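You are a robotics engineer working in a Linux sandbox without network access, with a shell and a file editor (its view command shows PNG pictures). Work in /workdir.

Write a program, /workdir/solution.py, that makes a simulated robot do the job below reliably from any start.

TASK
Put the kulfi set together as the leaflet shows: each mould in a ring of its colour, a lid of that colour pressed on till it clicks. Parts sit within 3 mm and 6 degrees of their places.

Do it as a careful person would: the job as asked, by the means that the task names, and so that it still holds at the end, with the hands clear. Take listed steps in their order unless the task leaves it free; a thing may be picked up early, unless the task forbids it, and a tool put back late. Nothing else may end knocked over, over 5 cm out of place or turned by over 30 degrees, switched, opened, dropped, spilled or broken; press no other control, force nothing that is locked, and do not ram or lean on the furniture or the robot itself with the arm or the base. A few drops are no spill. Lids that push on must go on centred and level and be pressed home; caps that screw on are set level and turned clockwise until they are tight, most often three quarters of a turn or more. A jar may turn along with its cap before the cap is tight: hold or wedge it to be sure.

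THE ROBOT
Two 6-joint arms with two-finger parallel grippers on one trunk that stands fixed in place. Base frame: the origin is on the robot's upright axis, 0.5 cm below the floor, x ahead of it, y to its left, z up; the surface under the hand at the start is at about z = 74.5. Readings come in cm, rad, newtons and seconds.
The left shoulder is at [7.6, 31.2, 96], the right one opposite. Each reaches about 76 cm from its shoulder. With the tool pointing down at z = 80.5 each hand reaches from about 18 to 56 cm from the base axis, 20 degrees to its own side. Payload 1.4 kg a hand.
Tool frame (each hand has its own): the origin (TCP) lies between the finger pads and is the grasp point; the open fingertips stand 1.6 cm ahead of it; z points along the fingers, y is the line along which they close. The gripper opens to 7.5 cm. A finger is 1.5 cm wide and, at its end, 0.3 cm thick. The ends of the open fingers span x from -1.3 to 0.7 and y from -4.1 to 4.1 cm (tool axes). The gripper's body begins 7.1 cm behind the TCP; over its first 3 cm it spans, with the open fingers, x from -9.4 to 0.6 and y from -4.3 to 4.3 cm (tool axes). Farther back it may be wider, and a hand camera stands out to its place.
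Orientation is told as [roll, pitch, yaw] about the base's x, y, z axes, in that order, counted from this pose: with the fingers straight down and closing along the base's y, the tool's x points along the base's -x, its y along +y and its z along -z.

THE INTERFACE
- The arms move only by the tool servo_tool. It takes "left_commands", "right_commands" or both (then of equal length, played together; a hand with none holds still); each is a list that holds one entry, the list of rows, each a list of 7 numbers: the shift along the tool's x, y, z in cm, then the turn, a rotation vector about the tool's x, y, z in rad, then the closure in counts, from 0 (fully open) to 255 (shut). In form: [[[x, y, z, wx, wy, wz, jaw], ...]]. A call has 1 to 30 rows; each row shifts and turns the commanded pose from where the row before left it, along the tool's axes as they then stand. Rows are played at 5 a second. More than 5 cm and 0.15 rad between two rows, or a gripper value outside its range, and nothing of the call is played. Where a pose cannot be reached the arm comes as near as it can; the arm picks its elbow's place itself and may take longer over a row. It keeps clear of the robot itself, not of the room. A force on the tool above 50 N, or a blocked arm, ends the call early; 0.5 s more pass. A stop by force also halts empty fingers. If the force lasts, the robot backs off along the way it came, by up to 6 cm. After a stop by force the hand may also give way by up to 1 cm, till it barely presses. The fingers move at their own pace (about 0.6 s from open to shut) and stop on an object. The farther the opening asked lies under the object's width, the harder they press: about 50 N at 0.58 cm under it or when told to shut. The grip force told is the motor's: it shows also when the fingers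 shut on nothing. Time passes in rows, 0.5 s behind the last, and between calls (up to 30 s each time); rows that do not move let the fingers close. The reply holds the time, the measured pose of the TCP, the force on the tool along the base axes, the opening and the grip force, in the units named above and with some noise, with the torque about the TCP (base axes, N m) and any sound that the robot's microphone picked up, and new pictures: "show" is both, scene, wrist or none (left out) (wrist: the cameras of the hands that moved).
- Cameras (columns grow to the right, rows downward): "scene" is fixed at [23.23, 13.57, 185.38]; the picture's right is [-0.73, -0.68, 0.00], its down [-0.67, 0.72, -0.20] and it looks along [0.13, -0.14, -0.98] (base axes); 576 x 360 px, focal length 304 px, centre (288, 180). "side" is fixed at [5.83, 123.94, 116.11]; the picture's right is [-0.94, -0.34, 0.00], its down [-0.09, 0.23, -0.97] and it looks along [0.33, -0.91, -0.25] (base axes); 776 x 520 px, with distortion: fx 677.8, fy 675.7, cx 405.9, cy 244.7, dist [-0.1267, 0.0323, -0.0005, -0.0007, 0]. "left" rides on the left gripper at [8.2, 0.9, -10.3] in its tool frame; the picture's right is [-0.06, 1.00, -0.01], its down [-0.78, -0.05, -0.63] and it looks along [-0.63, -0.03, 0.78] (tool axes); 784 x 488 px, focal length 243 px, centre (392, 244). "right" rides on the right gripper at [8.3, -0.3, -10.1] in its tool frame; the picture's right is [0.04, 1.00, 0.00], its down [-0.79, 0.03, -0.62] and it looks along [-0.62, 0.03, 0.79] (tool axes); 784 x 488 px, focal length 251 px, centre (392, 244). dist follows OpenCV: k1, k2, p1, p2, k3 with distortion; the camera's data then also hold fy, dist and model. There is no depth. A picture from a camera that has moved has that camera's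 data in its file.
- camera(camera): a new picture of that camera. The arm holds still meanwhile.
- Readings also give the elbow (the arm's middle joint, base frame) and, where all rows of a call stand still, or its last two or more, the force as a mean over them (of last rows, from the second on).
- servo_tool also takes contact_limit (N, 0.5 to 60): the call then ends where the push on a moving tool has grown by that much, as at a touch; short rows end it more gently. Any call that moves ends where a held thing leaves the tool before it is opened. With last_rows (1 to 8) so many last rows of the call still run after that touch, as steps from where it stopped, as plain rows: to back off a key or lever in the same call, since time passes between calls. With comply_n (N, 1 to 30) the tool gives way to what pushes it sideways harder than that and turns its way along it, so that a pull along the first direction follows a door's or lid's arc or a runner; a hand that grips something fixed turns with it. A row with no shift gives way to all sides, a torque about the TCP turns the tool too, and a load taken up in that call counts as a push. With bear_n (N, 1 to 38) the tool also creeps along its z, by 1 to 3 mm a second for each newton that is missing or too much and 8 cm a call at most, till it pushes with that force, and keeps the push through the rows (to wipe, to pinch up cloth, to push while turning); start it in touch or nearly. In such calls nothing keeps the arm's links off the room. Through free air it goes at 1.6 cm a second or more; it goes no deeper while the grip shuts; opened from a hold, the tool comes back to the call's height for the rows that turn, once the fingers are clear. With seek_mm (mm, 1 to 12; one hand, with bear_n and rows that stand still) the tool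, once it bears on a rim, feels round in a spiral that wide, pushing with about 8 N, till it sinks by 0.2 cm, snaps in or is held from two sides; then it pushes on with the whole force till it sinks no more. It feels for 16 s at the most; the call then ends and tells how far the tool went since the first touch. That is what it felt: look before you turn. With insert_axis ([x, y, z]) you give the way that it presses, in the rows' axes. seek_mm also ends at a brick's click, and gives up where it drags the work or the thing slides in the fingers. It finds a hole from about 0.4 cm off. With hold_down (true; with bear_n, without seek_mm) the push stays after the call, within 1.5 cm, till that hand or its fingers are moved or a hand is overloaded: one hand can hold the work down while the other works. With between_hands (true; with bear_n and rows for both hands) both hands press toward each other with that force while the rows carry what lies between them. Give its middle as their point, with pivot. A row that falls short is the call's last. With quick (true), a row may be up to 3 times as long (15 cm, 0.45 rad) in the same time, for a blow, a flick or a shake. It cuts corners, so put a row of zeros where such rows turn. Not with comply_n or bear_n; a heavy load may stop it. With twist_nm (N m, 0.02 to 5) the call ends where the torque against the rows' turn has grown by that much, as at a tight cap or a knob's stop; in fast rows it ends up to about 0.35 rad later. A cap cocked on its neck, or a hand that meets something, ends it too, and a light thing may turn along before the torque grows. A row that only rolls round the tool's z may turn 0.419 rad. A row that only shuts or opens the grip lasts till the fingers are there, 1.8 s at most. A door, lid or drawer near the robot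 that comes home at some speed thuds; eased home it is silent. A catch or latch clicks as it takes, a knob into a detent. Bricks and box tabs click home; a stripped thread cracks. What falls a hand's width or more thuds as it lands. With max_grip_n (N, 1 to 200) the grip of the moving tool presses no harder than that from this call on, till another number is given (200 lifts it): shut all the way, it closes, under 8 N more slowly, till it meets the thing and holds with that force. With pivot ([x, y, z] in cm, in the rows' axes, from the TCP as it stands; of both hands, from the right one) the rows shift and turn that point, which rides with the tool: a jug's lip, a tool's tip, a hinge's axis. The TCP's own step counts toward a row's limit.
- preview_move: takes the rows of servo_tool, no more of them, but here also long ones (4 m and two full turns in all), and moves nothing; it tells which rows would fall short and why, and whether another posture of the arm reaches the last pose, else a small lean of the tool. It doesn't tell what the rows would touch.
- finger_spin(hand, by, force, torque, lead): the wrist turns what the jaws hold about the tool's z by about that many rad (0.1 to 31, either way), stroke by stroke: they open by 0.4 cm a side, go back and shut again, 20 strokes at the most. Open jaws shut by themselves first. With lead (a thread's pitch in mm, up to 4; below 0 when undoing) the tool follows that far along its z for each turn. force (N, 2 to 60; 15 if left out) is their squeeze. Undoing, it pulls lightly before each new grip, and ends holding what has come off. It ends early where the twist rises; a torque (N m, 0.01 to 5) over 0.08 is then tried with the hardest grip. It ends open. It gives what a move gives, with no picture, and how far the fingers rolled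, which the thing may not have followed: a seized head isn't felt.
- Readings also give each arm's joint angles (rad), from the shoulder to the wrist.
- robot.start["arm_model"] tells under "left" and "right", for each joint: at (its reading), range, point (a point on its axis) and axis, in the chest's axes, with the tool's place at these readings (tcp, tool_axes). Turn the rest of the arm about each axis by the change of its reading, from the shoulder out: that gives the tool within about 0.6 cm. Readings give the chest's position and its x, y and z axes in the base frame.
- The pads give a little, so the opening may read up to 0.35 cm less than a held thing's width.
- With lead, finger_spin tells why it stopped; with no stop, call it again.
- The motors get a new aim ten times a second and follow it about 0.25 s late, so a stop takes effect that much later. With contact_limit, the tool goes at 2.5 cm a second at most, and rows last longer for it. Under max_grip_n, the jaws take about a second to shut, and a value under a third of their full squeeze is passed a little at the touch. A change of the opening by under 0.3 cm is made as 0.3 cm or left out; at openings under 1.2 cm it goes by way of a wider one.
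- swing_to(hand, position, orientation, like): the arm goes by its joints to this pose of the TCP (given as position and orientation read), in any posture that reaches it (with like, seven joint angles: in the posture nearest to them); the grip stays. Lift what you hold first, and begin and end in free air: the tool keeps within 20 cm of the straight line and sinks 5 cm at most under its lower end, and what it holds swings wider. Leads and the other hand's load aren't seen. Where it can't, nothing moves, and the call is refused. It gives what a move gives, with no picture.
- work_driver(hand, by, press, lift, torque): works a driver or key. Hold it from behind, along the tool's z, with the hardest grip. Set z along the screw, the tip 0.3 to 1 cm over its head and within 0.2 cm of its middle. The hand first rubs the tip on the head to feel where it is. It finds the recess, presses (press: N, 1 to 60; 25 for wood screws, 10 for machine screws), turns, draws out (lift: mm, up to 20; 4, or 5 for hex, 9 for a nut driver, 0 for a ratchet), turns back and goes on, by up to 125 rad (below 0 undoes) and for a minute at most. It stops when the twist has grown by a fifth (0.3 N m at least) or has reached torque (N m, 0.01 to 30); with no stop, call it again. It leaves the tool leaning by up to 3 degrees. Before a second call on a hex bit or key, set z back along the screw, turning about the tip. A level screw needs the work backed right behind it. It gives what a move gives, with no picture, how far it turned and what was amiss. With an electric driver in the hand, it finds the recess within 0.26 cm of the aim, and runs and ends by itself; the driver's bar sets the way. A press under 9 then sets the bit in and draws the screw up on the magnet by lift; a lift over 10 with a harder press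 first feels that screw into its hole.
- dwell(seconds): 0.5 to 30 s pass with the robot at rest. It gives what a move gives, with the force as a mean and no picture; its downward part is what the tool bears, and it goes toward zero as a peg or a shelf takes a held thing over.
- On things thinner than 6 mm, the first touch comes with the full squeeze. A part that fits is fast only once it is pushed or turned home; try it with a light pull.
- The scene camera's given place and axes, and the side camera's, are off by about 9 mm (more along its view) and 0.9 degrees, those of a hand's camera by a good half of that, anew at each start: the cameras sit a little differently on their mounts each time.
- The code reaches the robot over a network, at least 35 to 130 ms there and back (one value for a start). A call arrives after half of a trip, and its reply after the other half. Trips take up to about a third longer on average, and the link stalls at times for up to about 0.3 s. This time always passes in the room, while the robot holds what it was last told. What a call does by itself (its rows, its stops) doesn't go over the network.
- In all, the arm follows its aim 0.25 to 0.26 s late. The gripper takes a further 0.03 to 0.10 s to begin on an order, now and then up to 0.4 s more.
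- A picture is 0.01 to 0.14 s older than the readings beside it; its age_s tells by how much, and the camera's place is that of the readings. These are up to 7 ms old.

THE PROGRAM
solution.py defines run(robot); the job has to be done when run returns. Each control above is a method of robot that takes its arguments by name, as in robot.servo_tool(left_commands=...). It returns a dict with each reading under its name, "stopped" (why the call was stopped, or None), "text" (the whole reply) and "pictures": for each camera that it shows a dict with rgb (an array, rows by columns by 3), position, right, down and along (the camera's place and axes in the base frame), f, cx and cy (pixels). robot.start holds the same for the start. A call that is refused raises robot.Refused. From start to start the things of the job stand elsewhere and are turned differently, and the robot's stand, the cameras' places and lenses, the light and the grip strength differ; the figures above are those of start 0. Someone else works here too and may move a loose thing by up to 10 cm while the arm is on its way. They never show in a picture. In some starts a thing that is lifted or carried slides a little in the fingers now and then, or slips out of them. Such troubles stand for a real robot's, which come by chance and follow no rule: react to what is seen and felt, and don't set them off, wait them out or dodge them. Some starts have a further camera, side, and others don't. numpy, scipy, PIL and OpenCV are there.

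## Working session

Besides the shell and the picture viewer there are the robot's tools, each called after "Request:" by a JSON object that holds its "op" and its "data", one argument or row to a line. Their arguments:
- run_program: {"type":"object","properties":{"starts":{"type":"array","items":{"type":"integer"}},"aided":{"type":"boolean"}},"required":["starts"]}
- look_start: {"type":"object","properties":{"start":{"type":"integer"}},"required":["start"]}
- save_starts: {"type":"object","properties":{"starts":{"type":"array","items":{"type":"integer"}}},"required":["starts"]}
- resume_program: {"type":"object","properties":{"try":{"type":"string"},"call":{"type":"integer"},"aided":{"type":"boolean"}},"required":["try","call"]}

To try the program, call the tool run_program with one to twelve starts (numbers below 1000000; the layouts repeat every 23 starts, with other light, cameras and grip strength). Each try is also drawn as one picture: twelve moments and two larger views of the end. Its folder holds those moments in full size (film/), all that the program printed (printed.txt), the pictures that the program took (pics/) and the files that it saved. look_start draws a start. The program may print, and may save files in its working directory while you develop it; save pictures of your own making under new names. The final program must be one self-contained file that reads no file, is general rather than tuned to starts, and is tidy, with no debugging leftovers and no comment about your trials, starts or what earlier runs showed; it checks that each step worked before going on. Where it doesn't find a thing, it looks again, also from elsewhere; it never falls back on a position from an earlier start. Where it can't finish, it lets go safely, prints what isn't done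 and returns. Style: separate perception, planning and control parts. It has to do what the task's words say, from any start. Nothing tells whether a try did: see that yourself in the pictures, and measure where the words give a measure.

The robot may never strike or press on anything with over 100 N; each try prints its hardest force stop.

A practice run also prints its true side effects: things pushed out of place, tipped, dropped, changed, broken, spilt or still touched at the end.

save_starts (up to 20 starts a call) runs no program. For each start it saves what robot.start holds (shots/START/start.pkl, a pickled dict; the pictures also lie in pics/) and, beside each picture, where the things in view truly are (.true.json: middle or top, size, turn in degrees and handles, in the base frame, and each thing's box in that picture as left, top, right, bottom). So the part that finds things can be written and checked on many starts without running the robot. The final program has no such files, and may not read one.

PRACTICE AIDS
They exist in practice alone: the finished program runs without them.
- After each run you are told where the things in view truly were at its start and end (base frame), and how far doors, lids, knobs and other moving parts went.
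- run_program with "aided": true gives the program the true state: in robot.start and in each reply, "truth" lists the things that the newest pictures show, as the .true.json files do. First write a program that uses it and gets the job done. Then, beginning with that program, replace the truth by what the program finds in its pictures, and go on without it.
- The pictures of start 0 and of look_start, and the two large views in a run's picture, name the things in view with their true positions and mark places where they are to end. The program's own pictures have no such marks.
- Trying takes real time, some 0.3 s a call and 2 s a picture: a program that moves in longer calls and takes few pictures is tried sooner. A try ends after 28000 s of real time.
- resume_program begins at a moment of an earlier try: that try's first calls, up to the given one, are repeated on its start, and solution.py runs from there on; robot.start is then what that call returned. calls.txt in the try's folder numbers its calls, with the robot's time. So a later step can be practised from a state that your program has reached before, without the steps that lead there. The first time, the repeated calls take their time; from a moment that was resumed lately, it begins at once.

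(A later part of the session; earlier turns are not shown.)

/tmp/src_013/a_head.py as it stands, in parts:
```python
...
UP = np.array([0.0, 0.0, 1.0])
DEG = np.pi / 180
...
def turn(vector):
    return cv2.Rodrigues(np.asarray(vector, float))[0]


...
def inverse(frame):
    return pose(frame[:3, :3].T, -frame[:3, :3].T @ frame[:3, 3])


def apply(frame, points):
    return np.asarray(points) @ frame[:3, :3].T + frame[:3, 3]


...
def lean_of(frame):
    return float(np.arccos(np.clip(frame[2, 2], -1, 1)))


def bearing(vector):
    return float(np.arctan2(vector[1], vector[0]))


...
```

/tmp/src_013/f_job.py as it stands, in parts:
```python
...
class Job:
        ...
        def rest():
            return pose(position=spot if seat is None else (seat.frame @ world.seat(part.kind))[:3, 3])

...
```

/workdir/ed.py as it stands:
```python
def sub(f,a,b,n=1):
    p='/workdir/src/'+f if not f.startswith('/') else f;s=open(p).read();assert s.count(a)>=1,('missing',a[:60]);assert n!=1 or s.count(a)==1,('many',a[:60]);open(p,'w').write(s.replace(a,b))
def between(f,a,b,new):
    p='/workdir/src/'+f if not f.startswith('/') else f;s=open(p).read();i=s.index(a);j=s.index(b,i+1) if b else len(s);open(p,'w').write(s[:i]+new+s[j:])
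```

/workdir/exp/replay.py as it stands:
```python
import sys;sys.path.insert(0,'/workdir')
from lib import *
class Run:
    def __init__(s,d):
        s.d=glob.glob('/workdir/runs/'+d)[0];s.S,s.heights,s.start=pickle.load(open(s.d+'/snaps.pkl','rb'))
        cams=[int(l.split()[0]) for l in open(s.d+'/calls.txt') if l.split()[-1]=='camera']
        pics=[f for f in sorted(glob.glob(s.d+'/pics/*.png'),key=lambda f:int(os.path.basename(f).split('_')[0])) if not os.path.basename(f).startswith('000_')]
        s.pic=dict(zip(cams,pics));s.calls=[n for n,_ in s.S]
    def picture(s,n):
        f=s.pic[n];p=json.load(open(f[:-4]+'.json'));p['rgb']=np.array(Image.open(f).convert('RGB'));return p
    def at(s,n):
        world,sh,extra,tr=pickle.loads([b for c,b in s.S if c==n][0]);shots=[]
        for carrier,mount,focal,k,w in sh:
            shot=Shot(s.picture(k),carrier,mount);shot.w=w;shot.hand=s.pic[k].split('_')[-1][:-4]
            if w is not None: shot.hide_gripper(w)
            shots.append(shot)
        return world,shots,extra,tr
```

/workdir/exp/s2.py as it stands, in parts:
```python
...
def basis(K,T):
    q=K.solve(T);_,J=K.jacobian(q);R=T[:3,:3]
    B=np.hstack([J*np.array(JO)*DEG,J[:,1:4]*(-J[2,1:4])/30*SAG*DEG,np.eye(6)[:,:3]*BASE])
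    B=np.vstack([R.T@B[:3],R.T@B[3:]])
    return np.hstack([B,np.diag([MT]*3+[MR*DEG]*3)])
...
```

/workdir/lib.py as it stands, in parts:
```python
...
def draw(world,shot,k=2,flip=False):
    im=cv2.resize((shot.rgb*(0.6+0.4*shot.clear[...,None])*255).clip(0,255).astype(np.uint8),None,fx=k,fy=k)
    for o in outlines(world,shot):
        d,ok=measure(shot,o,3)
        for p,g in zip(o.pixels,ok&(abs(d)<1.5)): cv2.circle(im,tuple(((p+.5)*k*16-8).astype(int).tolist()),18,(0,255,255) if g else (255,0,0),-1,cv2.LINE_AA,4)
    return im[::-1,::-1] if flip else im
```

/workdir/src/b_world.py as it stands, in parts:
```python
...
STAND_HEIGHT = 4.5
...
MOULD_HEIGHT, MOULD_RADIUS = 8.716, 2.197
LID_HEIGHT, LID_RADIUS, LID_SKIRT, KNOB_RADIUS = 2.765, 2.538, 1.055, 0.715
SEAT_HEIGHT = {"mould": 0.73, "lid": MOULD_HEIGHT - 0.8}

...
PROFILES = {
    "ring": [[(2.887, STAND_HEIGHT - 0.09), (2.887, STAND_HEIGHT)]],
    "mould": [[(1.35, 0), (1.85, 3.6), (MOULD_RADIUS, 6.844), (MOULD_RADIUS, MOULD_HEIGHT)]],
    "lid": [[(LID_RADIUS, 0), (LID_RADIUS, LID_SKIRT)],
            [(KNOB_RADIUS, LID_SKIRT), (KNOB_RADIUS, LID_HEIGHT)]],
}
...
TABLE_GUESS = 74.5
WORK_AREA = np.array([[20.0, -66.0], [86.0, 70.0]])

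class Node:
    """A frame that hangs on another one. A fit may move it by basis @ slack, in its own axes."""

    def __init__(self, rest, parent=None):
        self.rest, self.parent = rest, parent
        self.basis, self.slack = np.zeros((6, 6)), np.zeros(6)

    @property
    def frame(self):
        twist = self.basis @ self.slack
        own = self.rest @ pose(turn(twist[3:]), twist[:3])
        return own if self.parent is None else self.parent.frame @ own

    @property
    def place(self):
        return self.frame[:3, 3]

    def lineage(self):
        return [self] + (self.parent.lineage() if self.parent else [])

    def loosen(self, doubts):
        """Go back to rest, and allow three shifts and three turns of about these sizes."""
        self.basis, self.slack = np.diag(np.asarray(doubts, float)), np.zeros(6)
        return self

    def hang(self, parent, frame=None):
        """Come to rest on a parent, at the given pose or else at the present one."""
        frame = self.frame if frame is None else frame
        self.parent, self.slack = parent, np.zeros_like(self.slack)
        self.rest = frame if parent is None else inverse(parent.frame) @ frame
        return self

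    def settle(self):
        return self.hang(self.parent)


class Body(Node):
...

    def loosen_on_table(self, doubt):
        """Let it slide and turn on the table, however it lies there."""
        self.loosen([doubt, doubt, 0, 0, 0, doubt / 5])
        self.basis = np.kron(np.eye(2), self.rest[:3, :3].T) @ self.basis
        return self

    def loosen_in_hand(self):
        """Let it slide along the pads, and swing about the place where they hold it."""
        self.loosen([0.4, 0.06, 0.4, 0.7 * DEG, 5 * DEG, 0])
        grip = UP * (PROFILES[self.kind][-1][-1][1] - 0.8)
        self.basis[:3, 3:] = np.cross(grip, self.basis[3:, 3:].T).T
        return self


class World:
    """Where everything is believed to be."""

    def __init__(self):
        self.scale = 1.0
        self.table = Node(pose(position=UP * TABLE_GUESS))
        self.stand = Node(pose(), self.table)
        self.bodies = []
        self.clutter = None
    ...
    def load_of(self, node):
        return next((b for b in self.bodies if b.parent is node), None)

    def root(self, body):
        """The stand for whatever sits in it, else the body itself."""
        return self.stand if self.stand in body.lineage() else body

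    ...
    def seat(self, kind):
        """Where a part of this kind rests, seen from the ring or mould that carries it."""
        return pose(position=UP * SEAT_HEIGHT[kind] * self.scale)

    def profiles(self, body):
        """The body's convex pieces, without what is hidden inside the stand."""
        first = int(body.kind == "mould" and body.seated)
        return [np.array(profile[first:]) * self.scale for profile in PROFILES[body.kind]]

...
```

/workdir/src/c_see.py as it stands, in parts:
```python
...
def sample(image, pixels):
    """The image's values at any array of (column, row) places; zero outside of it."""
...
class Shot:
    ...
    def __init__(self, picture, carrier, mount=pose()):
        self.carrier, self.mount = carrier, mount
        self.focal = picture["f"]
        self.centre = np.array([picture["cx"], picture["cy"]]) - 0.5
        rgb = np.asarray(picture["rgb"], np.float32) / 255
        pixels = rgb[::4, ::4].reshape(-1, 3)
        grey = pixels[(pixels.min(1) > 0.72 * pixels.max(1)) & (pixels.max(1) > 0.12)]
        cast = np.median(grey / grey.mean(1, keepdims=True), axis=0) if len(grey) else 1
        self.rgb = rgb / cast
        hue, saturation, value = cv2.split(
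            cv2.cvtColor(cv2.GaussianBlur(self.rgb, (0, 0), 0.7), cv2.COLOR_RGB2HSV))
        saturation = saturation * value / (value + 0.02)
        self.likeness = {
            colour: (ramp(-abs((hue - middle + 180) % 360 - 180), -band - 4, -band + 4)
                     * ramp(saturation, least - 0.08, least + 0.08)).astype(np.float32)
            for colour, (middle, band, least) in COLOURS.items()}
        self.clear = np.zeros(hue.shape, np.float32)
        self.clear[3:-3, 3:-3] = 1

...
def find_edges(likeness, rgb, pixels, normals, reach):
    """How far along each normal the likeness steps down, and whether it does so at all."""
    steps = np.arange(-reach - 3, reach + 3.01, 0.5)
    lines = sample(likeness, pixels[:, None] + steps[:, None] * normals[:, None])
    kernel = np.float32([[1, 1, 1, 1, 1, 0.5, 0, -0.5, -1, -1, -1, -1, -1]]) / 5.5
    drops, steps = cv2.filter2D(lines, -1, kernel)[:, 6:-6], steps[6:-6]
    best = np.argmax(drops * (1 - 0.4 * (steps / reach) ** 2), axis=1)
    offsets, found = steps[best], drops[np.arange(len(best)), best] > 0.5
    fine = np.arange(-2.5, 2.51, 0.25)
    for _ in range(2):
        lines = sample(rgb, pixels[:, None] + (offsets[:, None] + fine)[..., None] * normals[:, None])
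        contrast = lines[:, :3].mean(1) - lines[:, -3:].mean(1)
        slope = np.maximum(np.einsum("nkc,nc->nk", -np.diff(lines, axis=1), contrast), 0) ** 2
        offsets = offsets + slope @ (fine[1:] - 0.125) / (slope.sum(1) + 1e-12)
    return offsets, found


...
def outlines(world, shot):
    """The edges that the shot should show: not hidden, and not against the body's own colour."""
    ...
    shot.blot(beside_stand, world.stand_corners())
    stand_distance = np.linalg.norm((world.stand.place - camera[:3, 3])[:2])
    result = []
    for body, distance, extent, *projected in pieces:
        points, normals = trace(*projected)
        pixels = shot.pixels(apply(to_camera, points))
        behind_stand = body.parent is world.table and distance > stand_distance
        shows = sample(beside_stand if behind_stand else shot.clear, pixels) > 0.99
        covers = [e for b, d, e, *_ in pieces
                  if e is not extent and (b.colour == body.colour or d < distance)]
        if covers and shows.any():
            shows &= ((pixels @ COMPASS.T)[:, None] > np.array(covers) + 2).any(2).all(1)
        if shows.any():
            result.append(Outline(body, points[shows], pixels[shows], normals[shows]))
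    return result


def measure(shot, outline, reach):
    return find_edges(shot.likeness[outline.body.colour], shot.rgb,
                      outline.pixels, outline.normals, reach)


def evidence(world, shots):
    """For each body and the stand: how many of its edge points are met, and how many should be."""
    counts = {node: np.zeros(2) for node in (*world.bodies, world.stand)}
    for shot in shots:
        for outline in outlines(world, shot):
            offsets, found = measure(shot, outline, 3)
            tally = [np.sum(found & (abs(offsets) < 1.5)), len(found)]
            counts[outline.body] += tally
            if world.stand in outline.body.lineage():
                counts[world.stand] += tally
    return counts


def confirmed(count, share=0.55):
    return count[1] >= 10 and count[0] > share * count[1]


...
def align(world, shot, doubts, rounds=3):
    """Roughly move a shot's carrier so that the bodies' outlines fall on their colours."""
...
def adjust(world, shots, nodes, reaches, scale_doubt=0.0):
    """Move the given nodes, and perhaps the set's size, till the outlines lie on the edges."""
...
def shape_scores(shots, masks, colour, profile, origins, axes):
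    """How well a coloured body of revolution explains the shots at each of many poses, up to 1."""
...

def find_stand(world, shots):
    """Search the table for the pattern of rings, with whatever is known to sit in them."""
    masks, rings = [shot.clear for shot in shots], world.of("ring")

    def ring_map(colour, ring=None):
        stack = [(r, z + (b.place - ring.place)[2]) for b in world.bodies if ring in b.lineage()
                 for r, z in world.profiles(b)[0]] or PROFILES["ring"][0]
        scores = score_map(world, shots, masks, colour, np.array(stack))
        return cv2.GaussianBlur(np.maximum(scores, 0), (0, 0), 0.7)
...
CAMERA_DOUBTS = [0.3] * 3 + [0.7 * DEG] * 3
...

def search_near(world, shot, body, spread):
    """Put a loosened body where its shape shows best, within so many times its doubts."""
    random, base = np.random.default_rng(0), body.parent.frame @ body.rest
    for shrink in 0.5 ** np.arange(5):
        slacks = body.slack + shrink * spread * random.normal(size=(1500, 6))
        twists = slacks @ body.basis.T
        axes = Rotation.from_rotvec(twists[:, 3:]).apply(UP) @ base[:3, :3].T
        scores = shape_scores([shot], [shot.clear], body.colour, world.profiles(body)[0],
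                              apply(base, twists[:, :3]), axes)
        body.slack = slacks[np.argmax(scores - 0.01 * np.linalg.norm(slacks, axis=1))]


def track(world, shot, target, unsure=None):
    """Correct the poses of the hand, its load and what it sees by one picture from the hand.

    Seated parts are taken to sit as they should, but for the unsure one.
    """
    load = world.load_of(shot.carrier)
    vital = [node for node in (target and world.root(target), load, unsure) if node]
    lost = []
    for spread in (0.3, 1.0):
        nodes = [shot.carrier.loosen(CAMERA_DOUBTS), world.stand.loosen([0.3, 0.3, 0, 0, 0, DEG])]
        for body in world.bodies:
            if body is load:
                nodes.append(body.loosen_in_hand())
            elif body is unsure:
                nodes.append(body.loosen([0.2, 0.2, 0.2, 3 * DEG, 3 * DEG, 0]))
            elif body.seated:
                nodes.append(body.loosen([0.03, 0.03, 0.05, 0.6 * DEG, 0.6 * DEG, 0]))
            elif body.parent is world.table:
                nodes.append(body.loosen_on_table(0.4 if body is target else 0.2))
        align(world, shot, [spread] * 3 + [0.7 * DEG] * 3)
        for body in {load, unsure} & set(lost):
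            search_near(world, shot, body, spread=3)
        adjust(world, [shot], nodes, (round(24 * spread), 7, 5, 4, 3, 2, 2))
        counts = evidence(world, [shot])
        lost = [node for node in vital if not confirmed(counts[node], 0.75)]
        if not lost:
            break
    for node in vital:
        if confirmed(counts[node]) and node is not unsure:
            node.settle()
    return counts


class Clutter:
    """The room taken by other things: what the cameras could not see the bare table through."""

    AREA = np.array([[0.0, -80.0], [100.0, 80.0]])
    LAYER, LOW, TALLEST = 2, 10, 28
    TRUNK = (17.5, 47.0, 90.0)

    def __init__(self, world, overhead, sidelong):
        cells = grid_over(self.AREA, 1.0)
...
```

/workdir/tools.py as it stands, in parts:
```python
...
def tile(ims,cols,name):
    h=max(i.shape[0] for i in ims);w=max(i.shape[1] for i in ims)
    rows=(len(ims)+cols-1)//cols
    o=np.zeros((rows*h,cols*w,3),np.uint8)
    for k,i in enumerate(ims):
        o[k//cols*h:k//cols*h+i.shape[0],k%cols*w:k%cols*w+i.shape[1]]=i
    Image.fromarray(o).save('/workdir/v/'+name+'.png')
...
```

```bash
cd /workdir && python - <<'E'
from ed import *
between('b_world.py','    def loosen(self, doubts):','    def hang(','''    def loosen(self, doubts, pivot=0.0):
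        """Go back to rest; allow shifts, and turns about a height on its z, of about these sizes."""
        self.basis, self.slack = np.diag(np.asarray(doubts, float)), np.zeros(6)
        self.basis[:3, 3:] = np.cross(UP * pivot, self.basis[3:, 3:].T).T
        return self

''')
between('b_world.py','    def loosen_on_table(','class World','''    def loosen_on_table(self, doubt):
        """Let it slide on the table; a stray part may also lie a little otherwise."""
        if self.stray:
            return self.loosen([doubt] * 3 + [doubt / 5] * 2 + [0], self.middle)
        return self.loosen([doubt, doubt, 0, 0, 0, 0])

    def loosen_in_hand(self):
        """Let it slide along the pads, and swing about the place where they hold it."""
        return self.loosen([0.4, 0.1, 0.4, 1.5 * DEG, 5 * DEG, 0], HEIGHTS[self.kind] - 1.2)

    def loosen_in_seat(self, lean):
        return self.loosen(np.array([2, 2, 4, 1, 1, 0]) * lean, self.middle)


''')
between('b_world.py','    @property\n    def upright','    def loosen_on_table(','''    @property
    def middle(self):
        return PROFILES[self.kind][0][-1][1] / 2

    @property
    def stray(self):
        """Whether a loose part lies otherwise than upright on the table."""
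        return lean_of(self.rest) > DEG or abs(self.rest[2, 3]) > 0.01

''')
sub('b_world.py','SEAT_HEIGHT = {','HEIGHTS = {"ring": STAND_HEIGHT, "mould": MOULD_HEIGHT, "lid": LID_HEIGHT}\nSEAT_HEIGHT = {')
sub('b_world.py','[[20.0, -66.0], [86.0, 70.0]]','[[15.0, -68.0], [86.0, 72.0]]')
sub('c_see.py','''        self.clear = np.zeros(hue.shape, np.float32)
''','''        self.lit = (value > 0.09).astype(np.float32)
        self.clear = np.zeros(hue.shape, np.float32)
''')
sub('c_see.py','''        covers = [e for b''','''        if distance == 0:
            shows &= sample(shot.lit, pixels - 3 * normals) > 0.5
        covers = [e for b''')
between('c_see.py','def evidence(','def confirmed','''def evidence(world, shots):
    """For each body and the stand, with what it carries: edge points that are met, and are due."""
    counts = {node: np.zeros(2) for node in (*world.bodies, world.stand)}
    for shot in shots:
        for outline in outlines(world, shot):
            offsets, found = measure(shot, outline, 3)
            for node in counts.keys() & outline.body.lineage():
                counts[node] += [np.sum(found & (abs(offsets) < 1.5)), len(found)]
    return counts


''')
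between('c_see.py','def track(','class Clutter','''def track(world, shot, target, unsure=None):
    """Correct the poses of the hand, its load and what it sees by one picture from the hand.

    Seated parts are taken to sit as they should, but for the unsure one.
    """
    load = world.load_of(shot.carrier)
    vital = [node for node in (target and world.root(target), load, unsure) if node]

    def fit(spread, lost=()):
        nodes = [shot.carrier.loosen(CAMERA_DOUBTS), world.stand.loosen([0.3, 0.3, 0, 0, 0, DEG])]
        for body in world.bodies:
            if body is load:
                nodes.append(body.loosen_in_hand())
            elif body.seated:
                nodes.append(body.loosen_in_seat((3 if body is unsure else 0.7) * DEG))
            elif body.parent is world.table:
                nodes.append(body.loosen_on_table(0.4 if body is target else 0.2))
        align(world, shot, [spread] * 3 + [0.7 * DEG] * 3)
        for body in {load, unsure} & set(lost):
            search_near(world, [shot], [shot.clear], body, spread=3)
        adjust(world, [shot], nodes, (round(20 * spread), 7, 5, 4, 3, 2, 2))
        return evidence(world, [shot])

    def merit(counts):
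        return sum(counts[node][0] / (counts[node][1] + 5) for node in vital)

    counts = fit(0.35)
    lost = [node for node in vital if not confirmed(counts[node], 0.75)]
    if lost:
        wider = fit(1.0, lost)
        counts = wider if merit(wider) > merit(counts) else fit(0.35)
    for node in vital:
        if confirmed(counts[node]) and node is not unsure:
            node.settle()
    return counts


def check_seat(world, shot, part):
    """Fit a seated part freely and note whether it sits askew. Returns the evidence for it."""
    count = track(world, shot, part, unsure=part)[part]
    proper = part.parent.frame @ world.seat(part.kind)
    off = inverse(proper) @ part.frame
    part.askew = confirmed(count, 0.7) and not part.clicked and (lean_of(off) > 5 * DEG or off[2, 3] > 0.45)
    part.hang(part.parent, part.frame if part.askew else proper)
    return count


''')
between('c_see.py','def search_near(','def track(','')
sub('c_see.py','def find_stand(','''def search_near(world, shots, masks, body, spread):
    """Move a loosened body to where its shape shows best, within so many times its doubts."""
    random, base = np.random.default_rng(0), body.parent.frame @ body.rest
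    for shrink in 0.5 ** np.arange(5):
        slacks = body.slack + shrink * spread * random.normal(size=(1200, 6))
        slacks[0] = body.slack
        twists = slacks @ body.basis.T
        axes = Rotation.from_rotvec(twists[:, 3:]).apply(UP) @ base[:3, :3].T
        scores = shape_scores(shots, masks, body.colour, world.profiles(body)[0],
                              apply(base, twists[:, :3]), axes)
        body.slack = slacks[np.argmax(scores - 0.01 * np.linalg.norm(slacks, axis=1))]
    return body


def find_stand(''')
E
cat > exp/v2.py <<'E'
from replay import *
import lib,collections
rows=collections.defaultdict(list);G=float(os.environ.get('G',1));sh_=[]
for d in sys.argv[1:]:
  for dd in sorted(glob.glob('/workdir/runs/'+d)):
    R=Run(os.path.basename(dd));seen=collections.Counter()
    for n in sorted(set(R.calls)):
        world,sh,target,tr=pickle.loads([b for c,b in R.S if c==n][0])
        if isinstance(target,str) or target is None or not tr: continue
        load=world.load_of(sh[0][0])
        if not load or world.load_of(target): continue
        hh=(load.place-(target.frame@world.seat(load.kind))[:3,3])[2]
        if hh>(3 if load.kind=='lid' else 6): continue
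        seen[str(load)]+=1
        if seen[str(load)]>2: continue
        world,(shot,),target,tr=R.at(n);load=world.load_of(shot.carrier);shot.rgb=shot.rgb**G
        c=track(world,shot,target);sh_.append(c[load][0]/c[load][1])
        def near(b):
            c=[t for t in tr if t['name'].endswith(b.kind)];h=PROFILES[b.kind][-1][-1][1]*world.scale/2
            e=apply(b.frame,[0,0,h]);t=min(c,key=lambda t:np.linalg.norm(t['centre']-e));return e,np.array(t['centre']),t
        try: e,t,tt=near(load)
        except ValueError: continue
        if target.kind=='mould': e2,t2,_=near(target)
        else:
            st=[x for x in tr if 'stand' in x['name']]
            if not st: continue
            t2=np.array(st[0]['centre']);e2=world.stand.place+UP*STAND_HEIGHT*world.scale/2
        err=(e-e2)-(t-t2);h=bearing(shot.frame[:3,2]);err=turn(-UP*h)@err
        if tt['tilt']>15: continue
        rows[load.kind,load.colour].append([*err,lean_of(load.frame)/DEG-tt['tilt']])
for k,r in sorted(rows.items()): r=np.array(r);print(G,k,len(r),r.mean(0),r.std(0),abs(r).max(0))
print(np.sort(sh_)[:8])
E
cd exp; (G=1 python v2.py '013*' '014*' > /tmp/o1 &  G=2.2 python v2.py '013*' '014*' > /tmp/o2; wait); cat /tmp/o1 /tmp/o2
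```

```text
1.0 ('lid', 'green') 20 [ 0.06  0.02 -0.11  1.28] [0.18 0.04 0.09 3.01] [ 0.54  0.12  0.34 13.75]
1.0 ('lid', 'pink') 23 [-0.02  0.02 -0.06  0.13] [0.07 0.04 0.06 0.73] [0.14 0.1  0.22 1.81]
1.0 ('lid', 'yellow') 23 [ 0.01  0.01 -0.07 -0.23] [0.09 0.05 0.04 0.88] [0.2  0.1  0.14 2.02]
1.0 ('mould', 'green') 24 [ 0.2   0.03 -0.17  0.05] [0.18 0.06 0.1  1.54] [0.56 0.14 0.35 3.68]
1.0 ('mould', 'pink') 24 [ 0.06 -0.02 -0.13  0.39] [0.14 0.07 0.09 1.21] [0.38 0.18 0.36 3.69]
1.0 ('mould', 'yellow') 24 [ 0.12 -0.03 -0.17 -0.26] [0.16 0.07 0.12 1.45] [0.42 0.16 0.37 3.13]
[0.52 0.62 0.63 0.69 0.69 0.71 0.72 0.72]
2.2 ('lid', 'green') 20 [ 0.03  0.02 -0.08  0.46] [0.15 0.05 0.08 0.82] [0.56 0.11 0.35 1.87]
2.2 ('lid', 'pink') 23 [ 0.01  0.01 -0.08 -0.07] [0.06 0.04 0.05 0.53] [0.12 0.08 0.2  1.29]
2.2 ('lid', 'yellow') 23 [ 0.01  0.01 -0.07 -0.38] [0.07 0.05 0.04 0.65] [0.15 0.1  0.14 1.6 ]
2.2 ('mould', 'green') 24 [ 0.1   0.04 -0.14 -0.04] [0.16 0.07 0.08 1.4 ] [0.41 0.14 0.28 3.34]
2.2 ('mould', 'pink') 24 [ 0.07 -0.02 -0.13 -0.13] [0.14 0.07 0.07 0.88] [0.39 0.19 0.33 2.74]
2.2 ('mould', 'yellow') 24 [ 0.02 -0.03 -0.15 -0.12] [0.15 0.07 0.1  1.56] [0.36 0.17 0.34 3.16]
[0.61 0.62 0.63 0.64 0.68 0.69 0.72 0.73]
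```

```bash
cd /workdir && python - <<'E'
from ed import *
sub('c_see.py','''        self.rgb = rgb / cast
''','''        self.rgb = rgb / cast
        self.light = self.rgb ** 2.2
''')
sub('c_see.py','''shot.likeness[outline.body.colour], shot.rgb,''','''shot.likeness[outline.body.colour], shot.light,''')
sub('c_see.py','(slope.sum(1) + 1e-12)','(slope.sum(1) + 1e-20)')
sub('/workdir/exp/v2.py',"        rows[load.kind","        if sh_[-1]<.66 or load.kind=='lid' and abs(err[0])>.22: print(dd[-12:],n,load,err,c[load]);ims.append(draw(world,shot,2,True)[300:850,534:1034])\n        rows[load.kind")
sub('/workdir/exp/v2.py',"sh_=[]","sh_=[];ims=[]")
open('/workdir/exp/v2.py','a').write("if ims: tile(ims[:6],3,'a')\n")
E
cd exp; python v2.py '013*' '014*'
```

```text
/013_start21 192 yellow mould [ 0.02 -0.04  0.01] [30. 48.]
s/013_start4 438 green lid [ 0.   -0.07 -0.15] [26. 41.]
/014_start15 327 green mould [ 0.36  0.13 -0.04] [25. 41.]
s/014_start8 1194 green lid [ 0.56  0.04 -0.35] [18. 18.]
1.0 ('lid', 'green') 20 [ 0.03  0.02 -0.08  0.46] [0.15 0.05 0.08 0.82] [0.56 0.11 0.35 1.87]
1.0 ('lid', 'pink') 23 [ 0.01  0.01 -0.08 -0.07] [0.06 0.04 0.05 0.53] [0.12 0.08 0.2  1.29]
1.0 ('lid', 'yellow') 23 [ 0.01  0.01 -0.07 -0.4 ] [0.07 0.05 0.04 0.68] [0.15 0.1  0.14 1.97]
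1.0 ('mould', 'green') 24 [ 0.1   0.04 -0.14 -0.04] [0.16 0.07 0.08 1.4 ] [0.41 0.14 0.28 3.34]
1.0 ('mould', 'pink') 24 [ 0.07 -0.02 -0.13 -0.13] [0.14 0.07 0.07 0.88] [0.39 0.19 0.33 2.75]
1.0 ('mould', 'yellow') 24 [ 0.02 -0.03 -0.15 -0.12] [0.15 0.07 0.1  1.57] [0.36 0.17 0.34 3.16]
[0.61 0.62 0.63 0.64 0.68 0.69 0.72 0.73]
```

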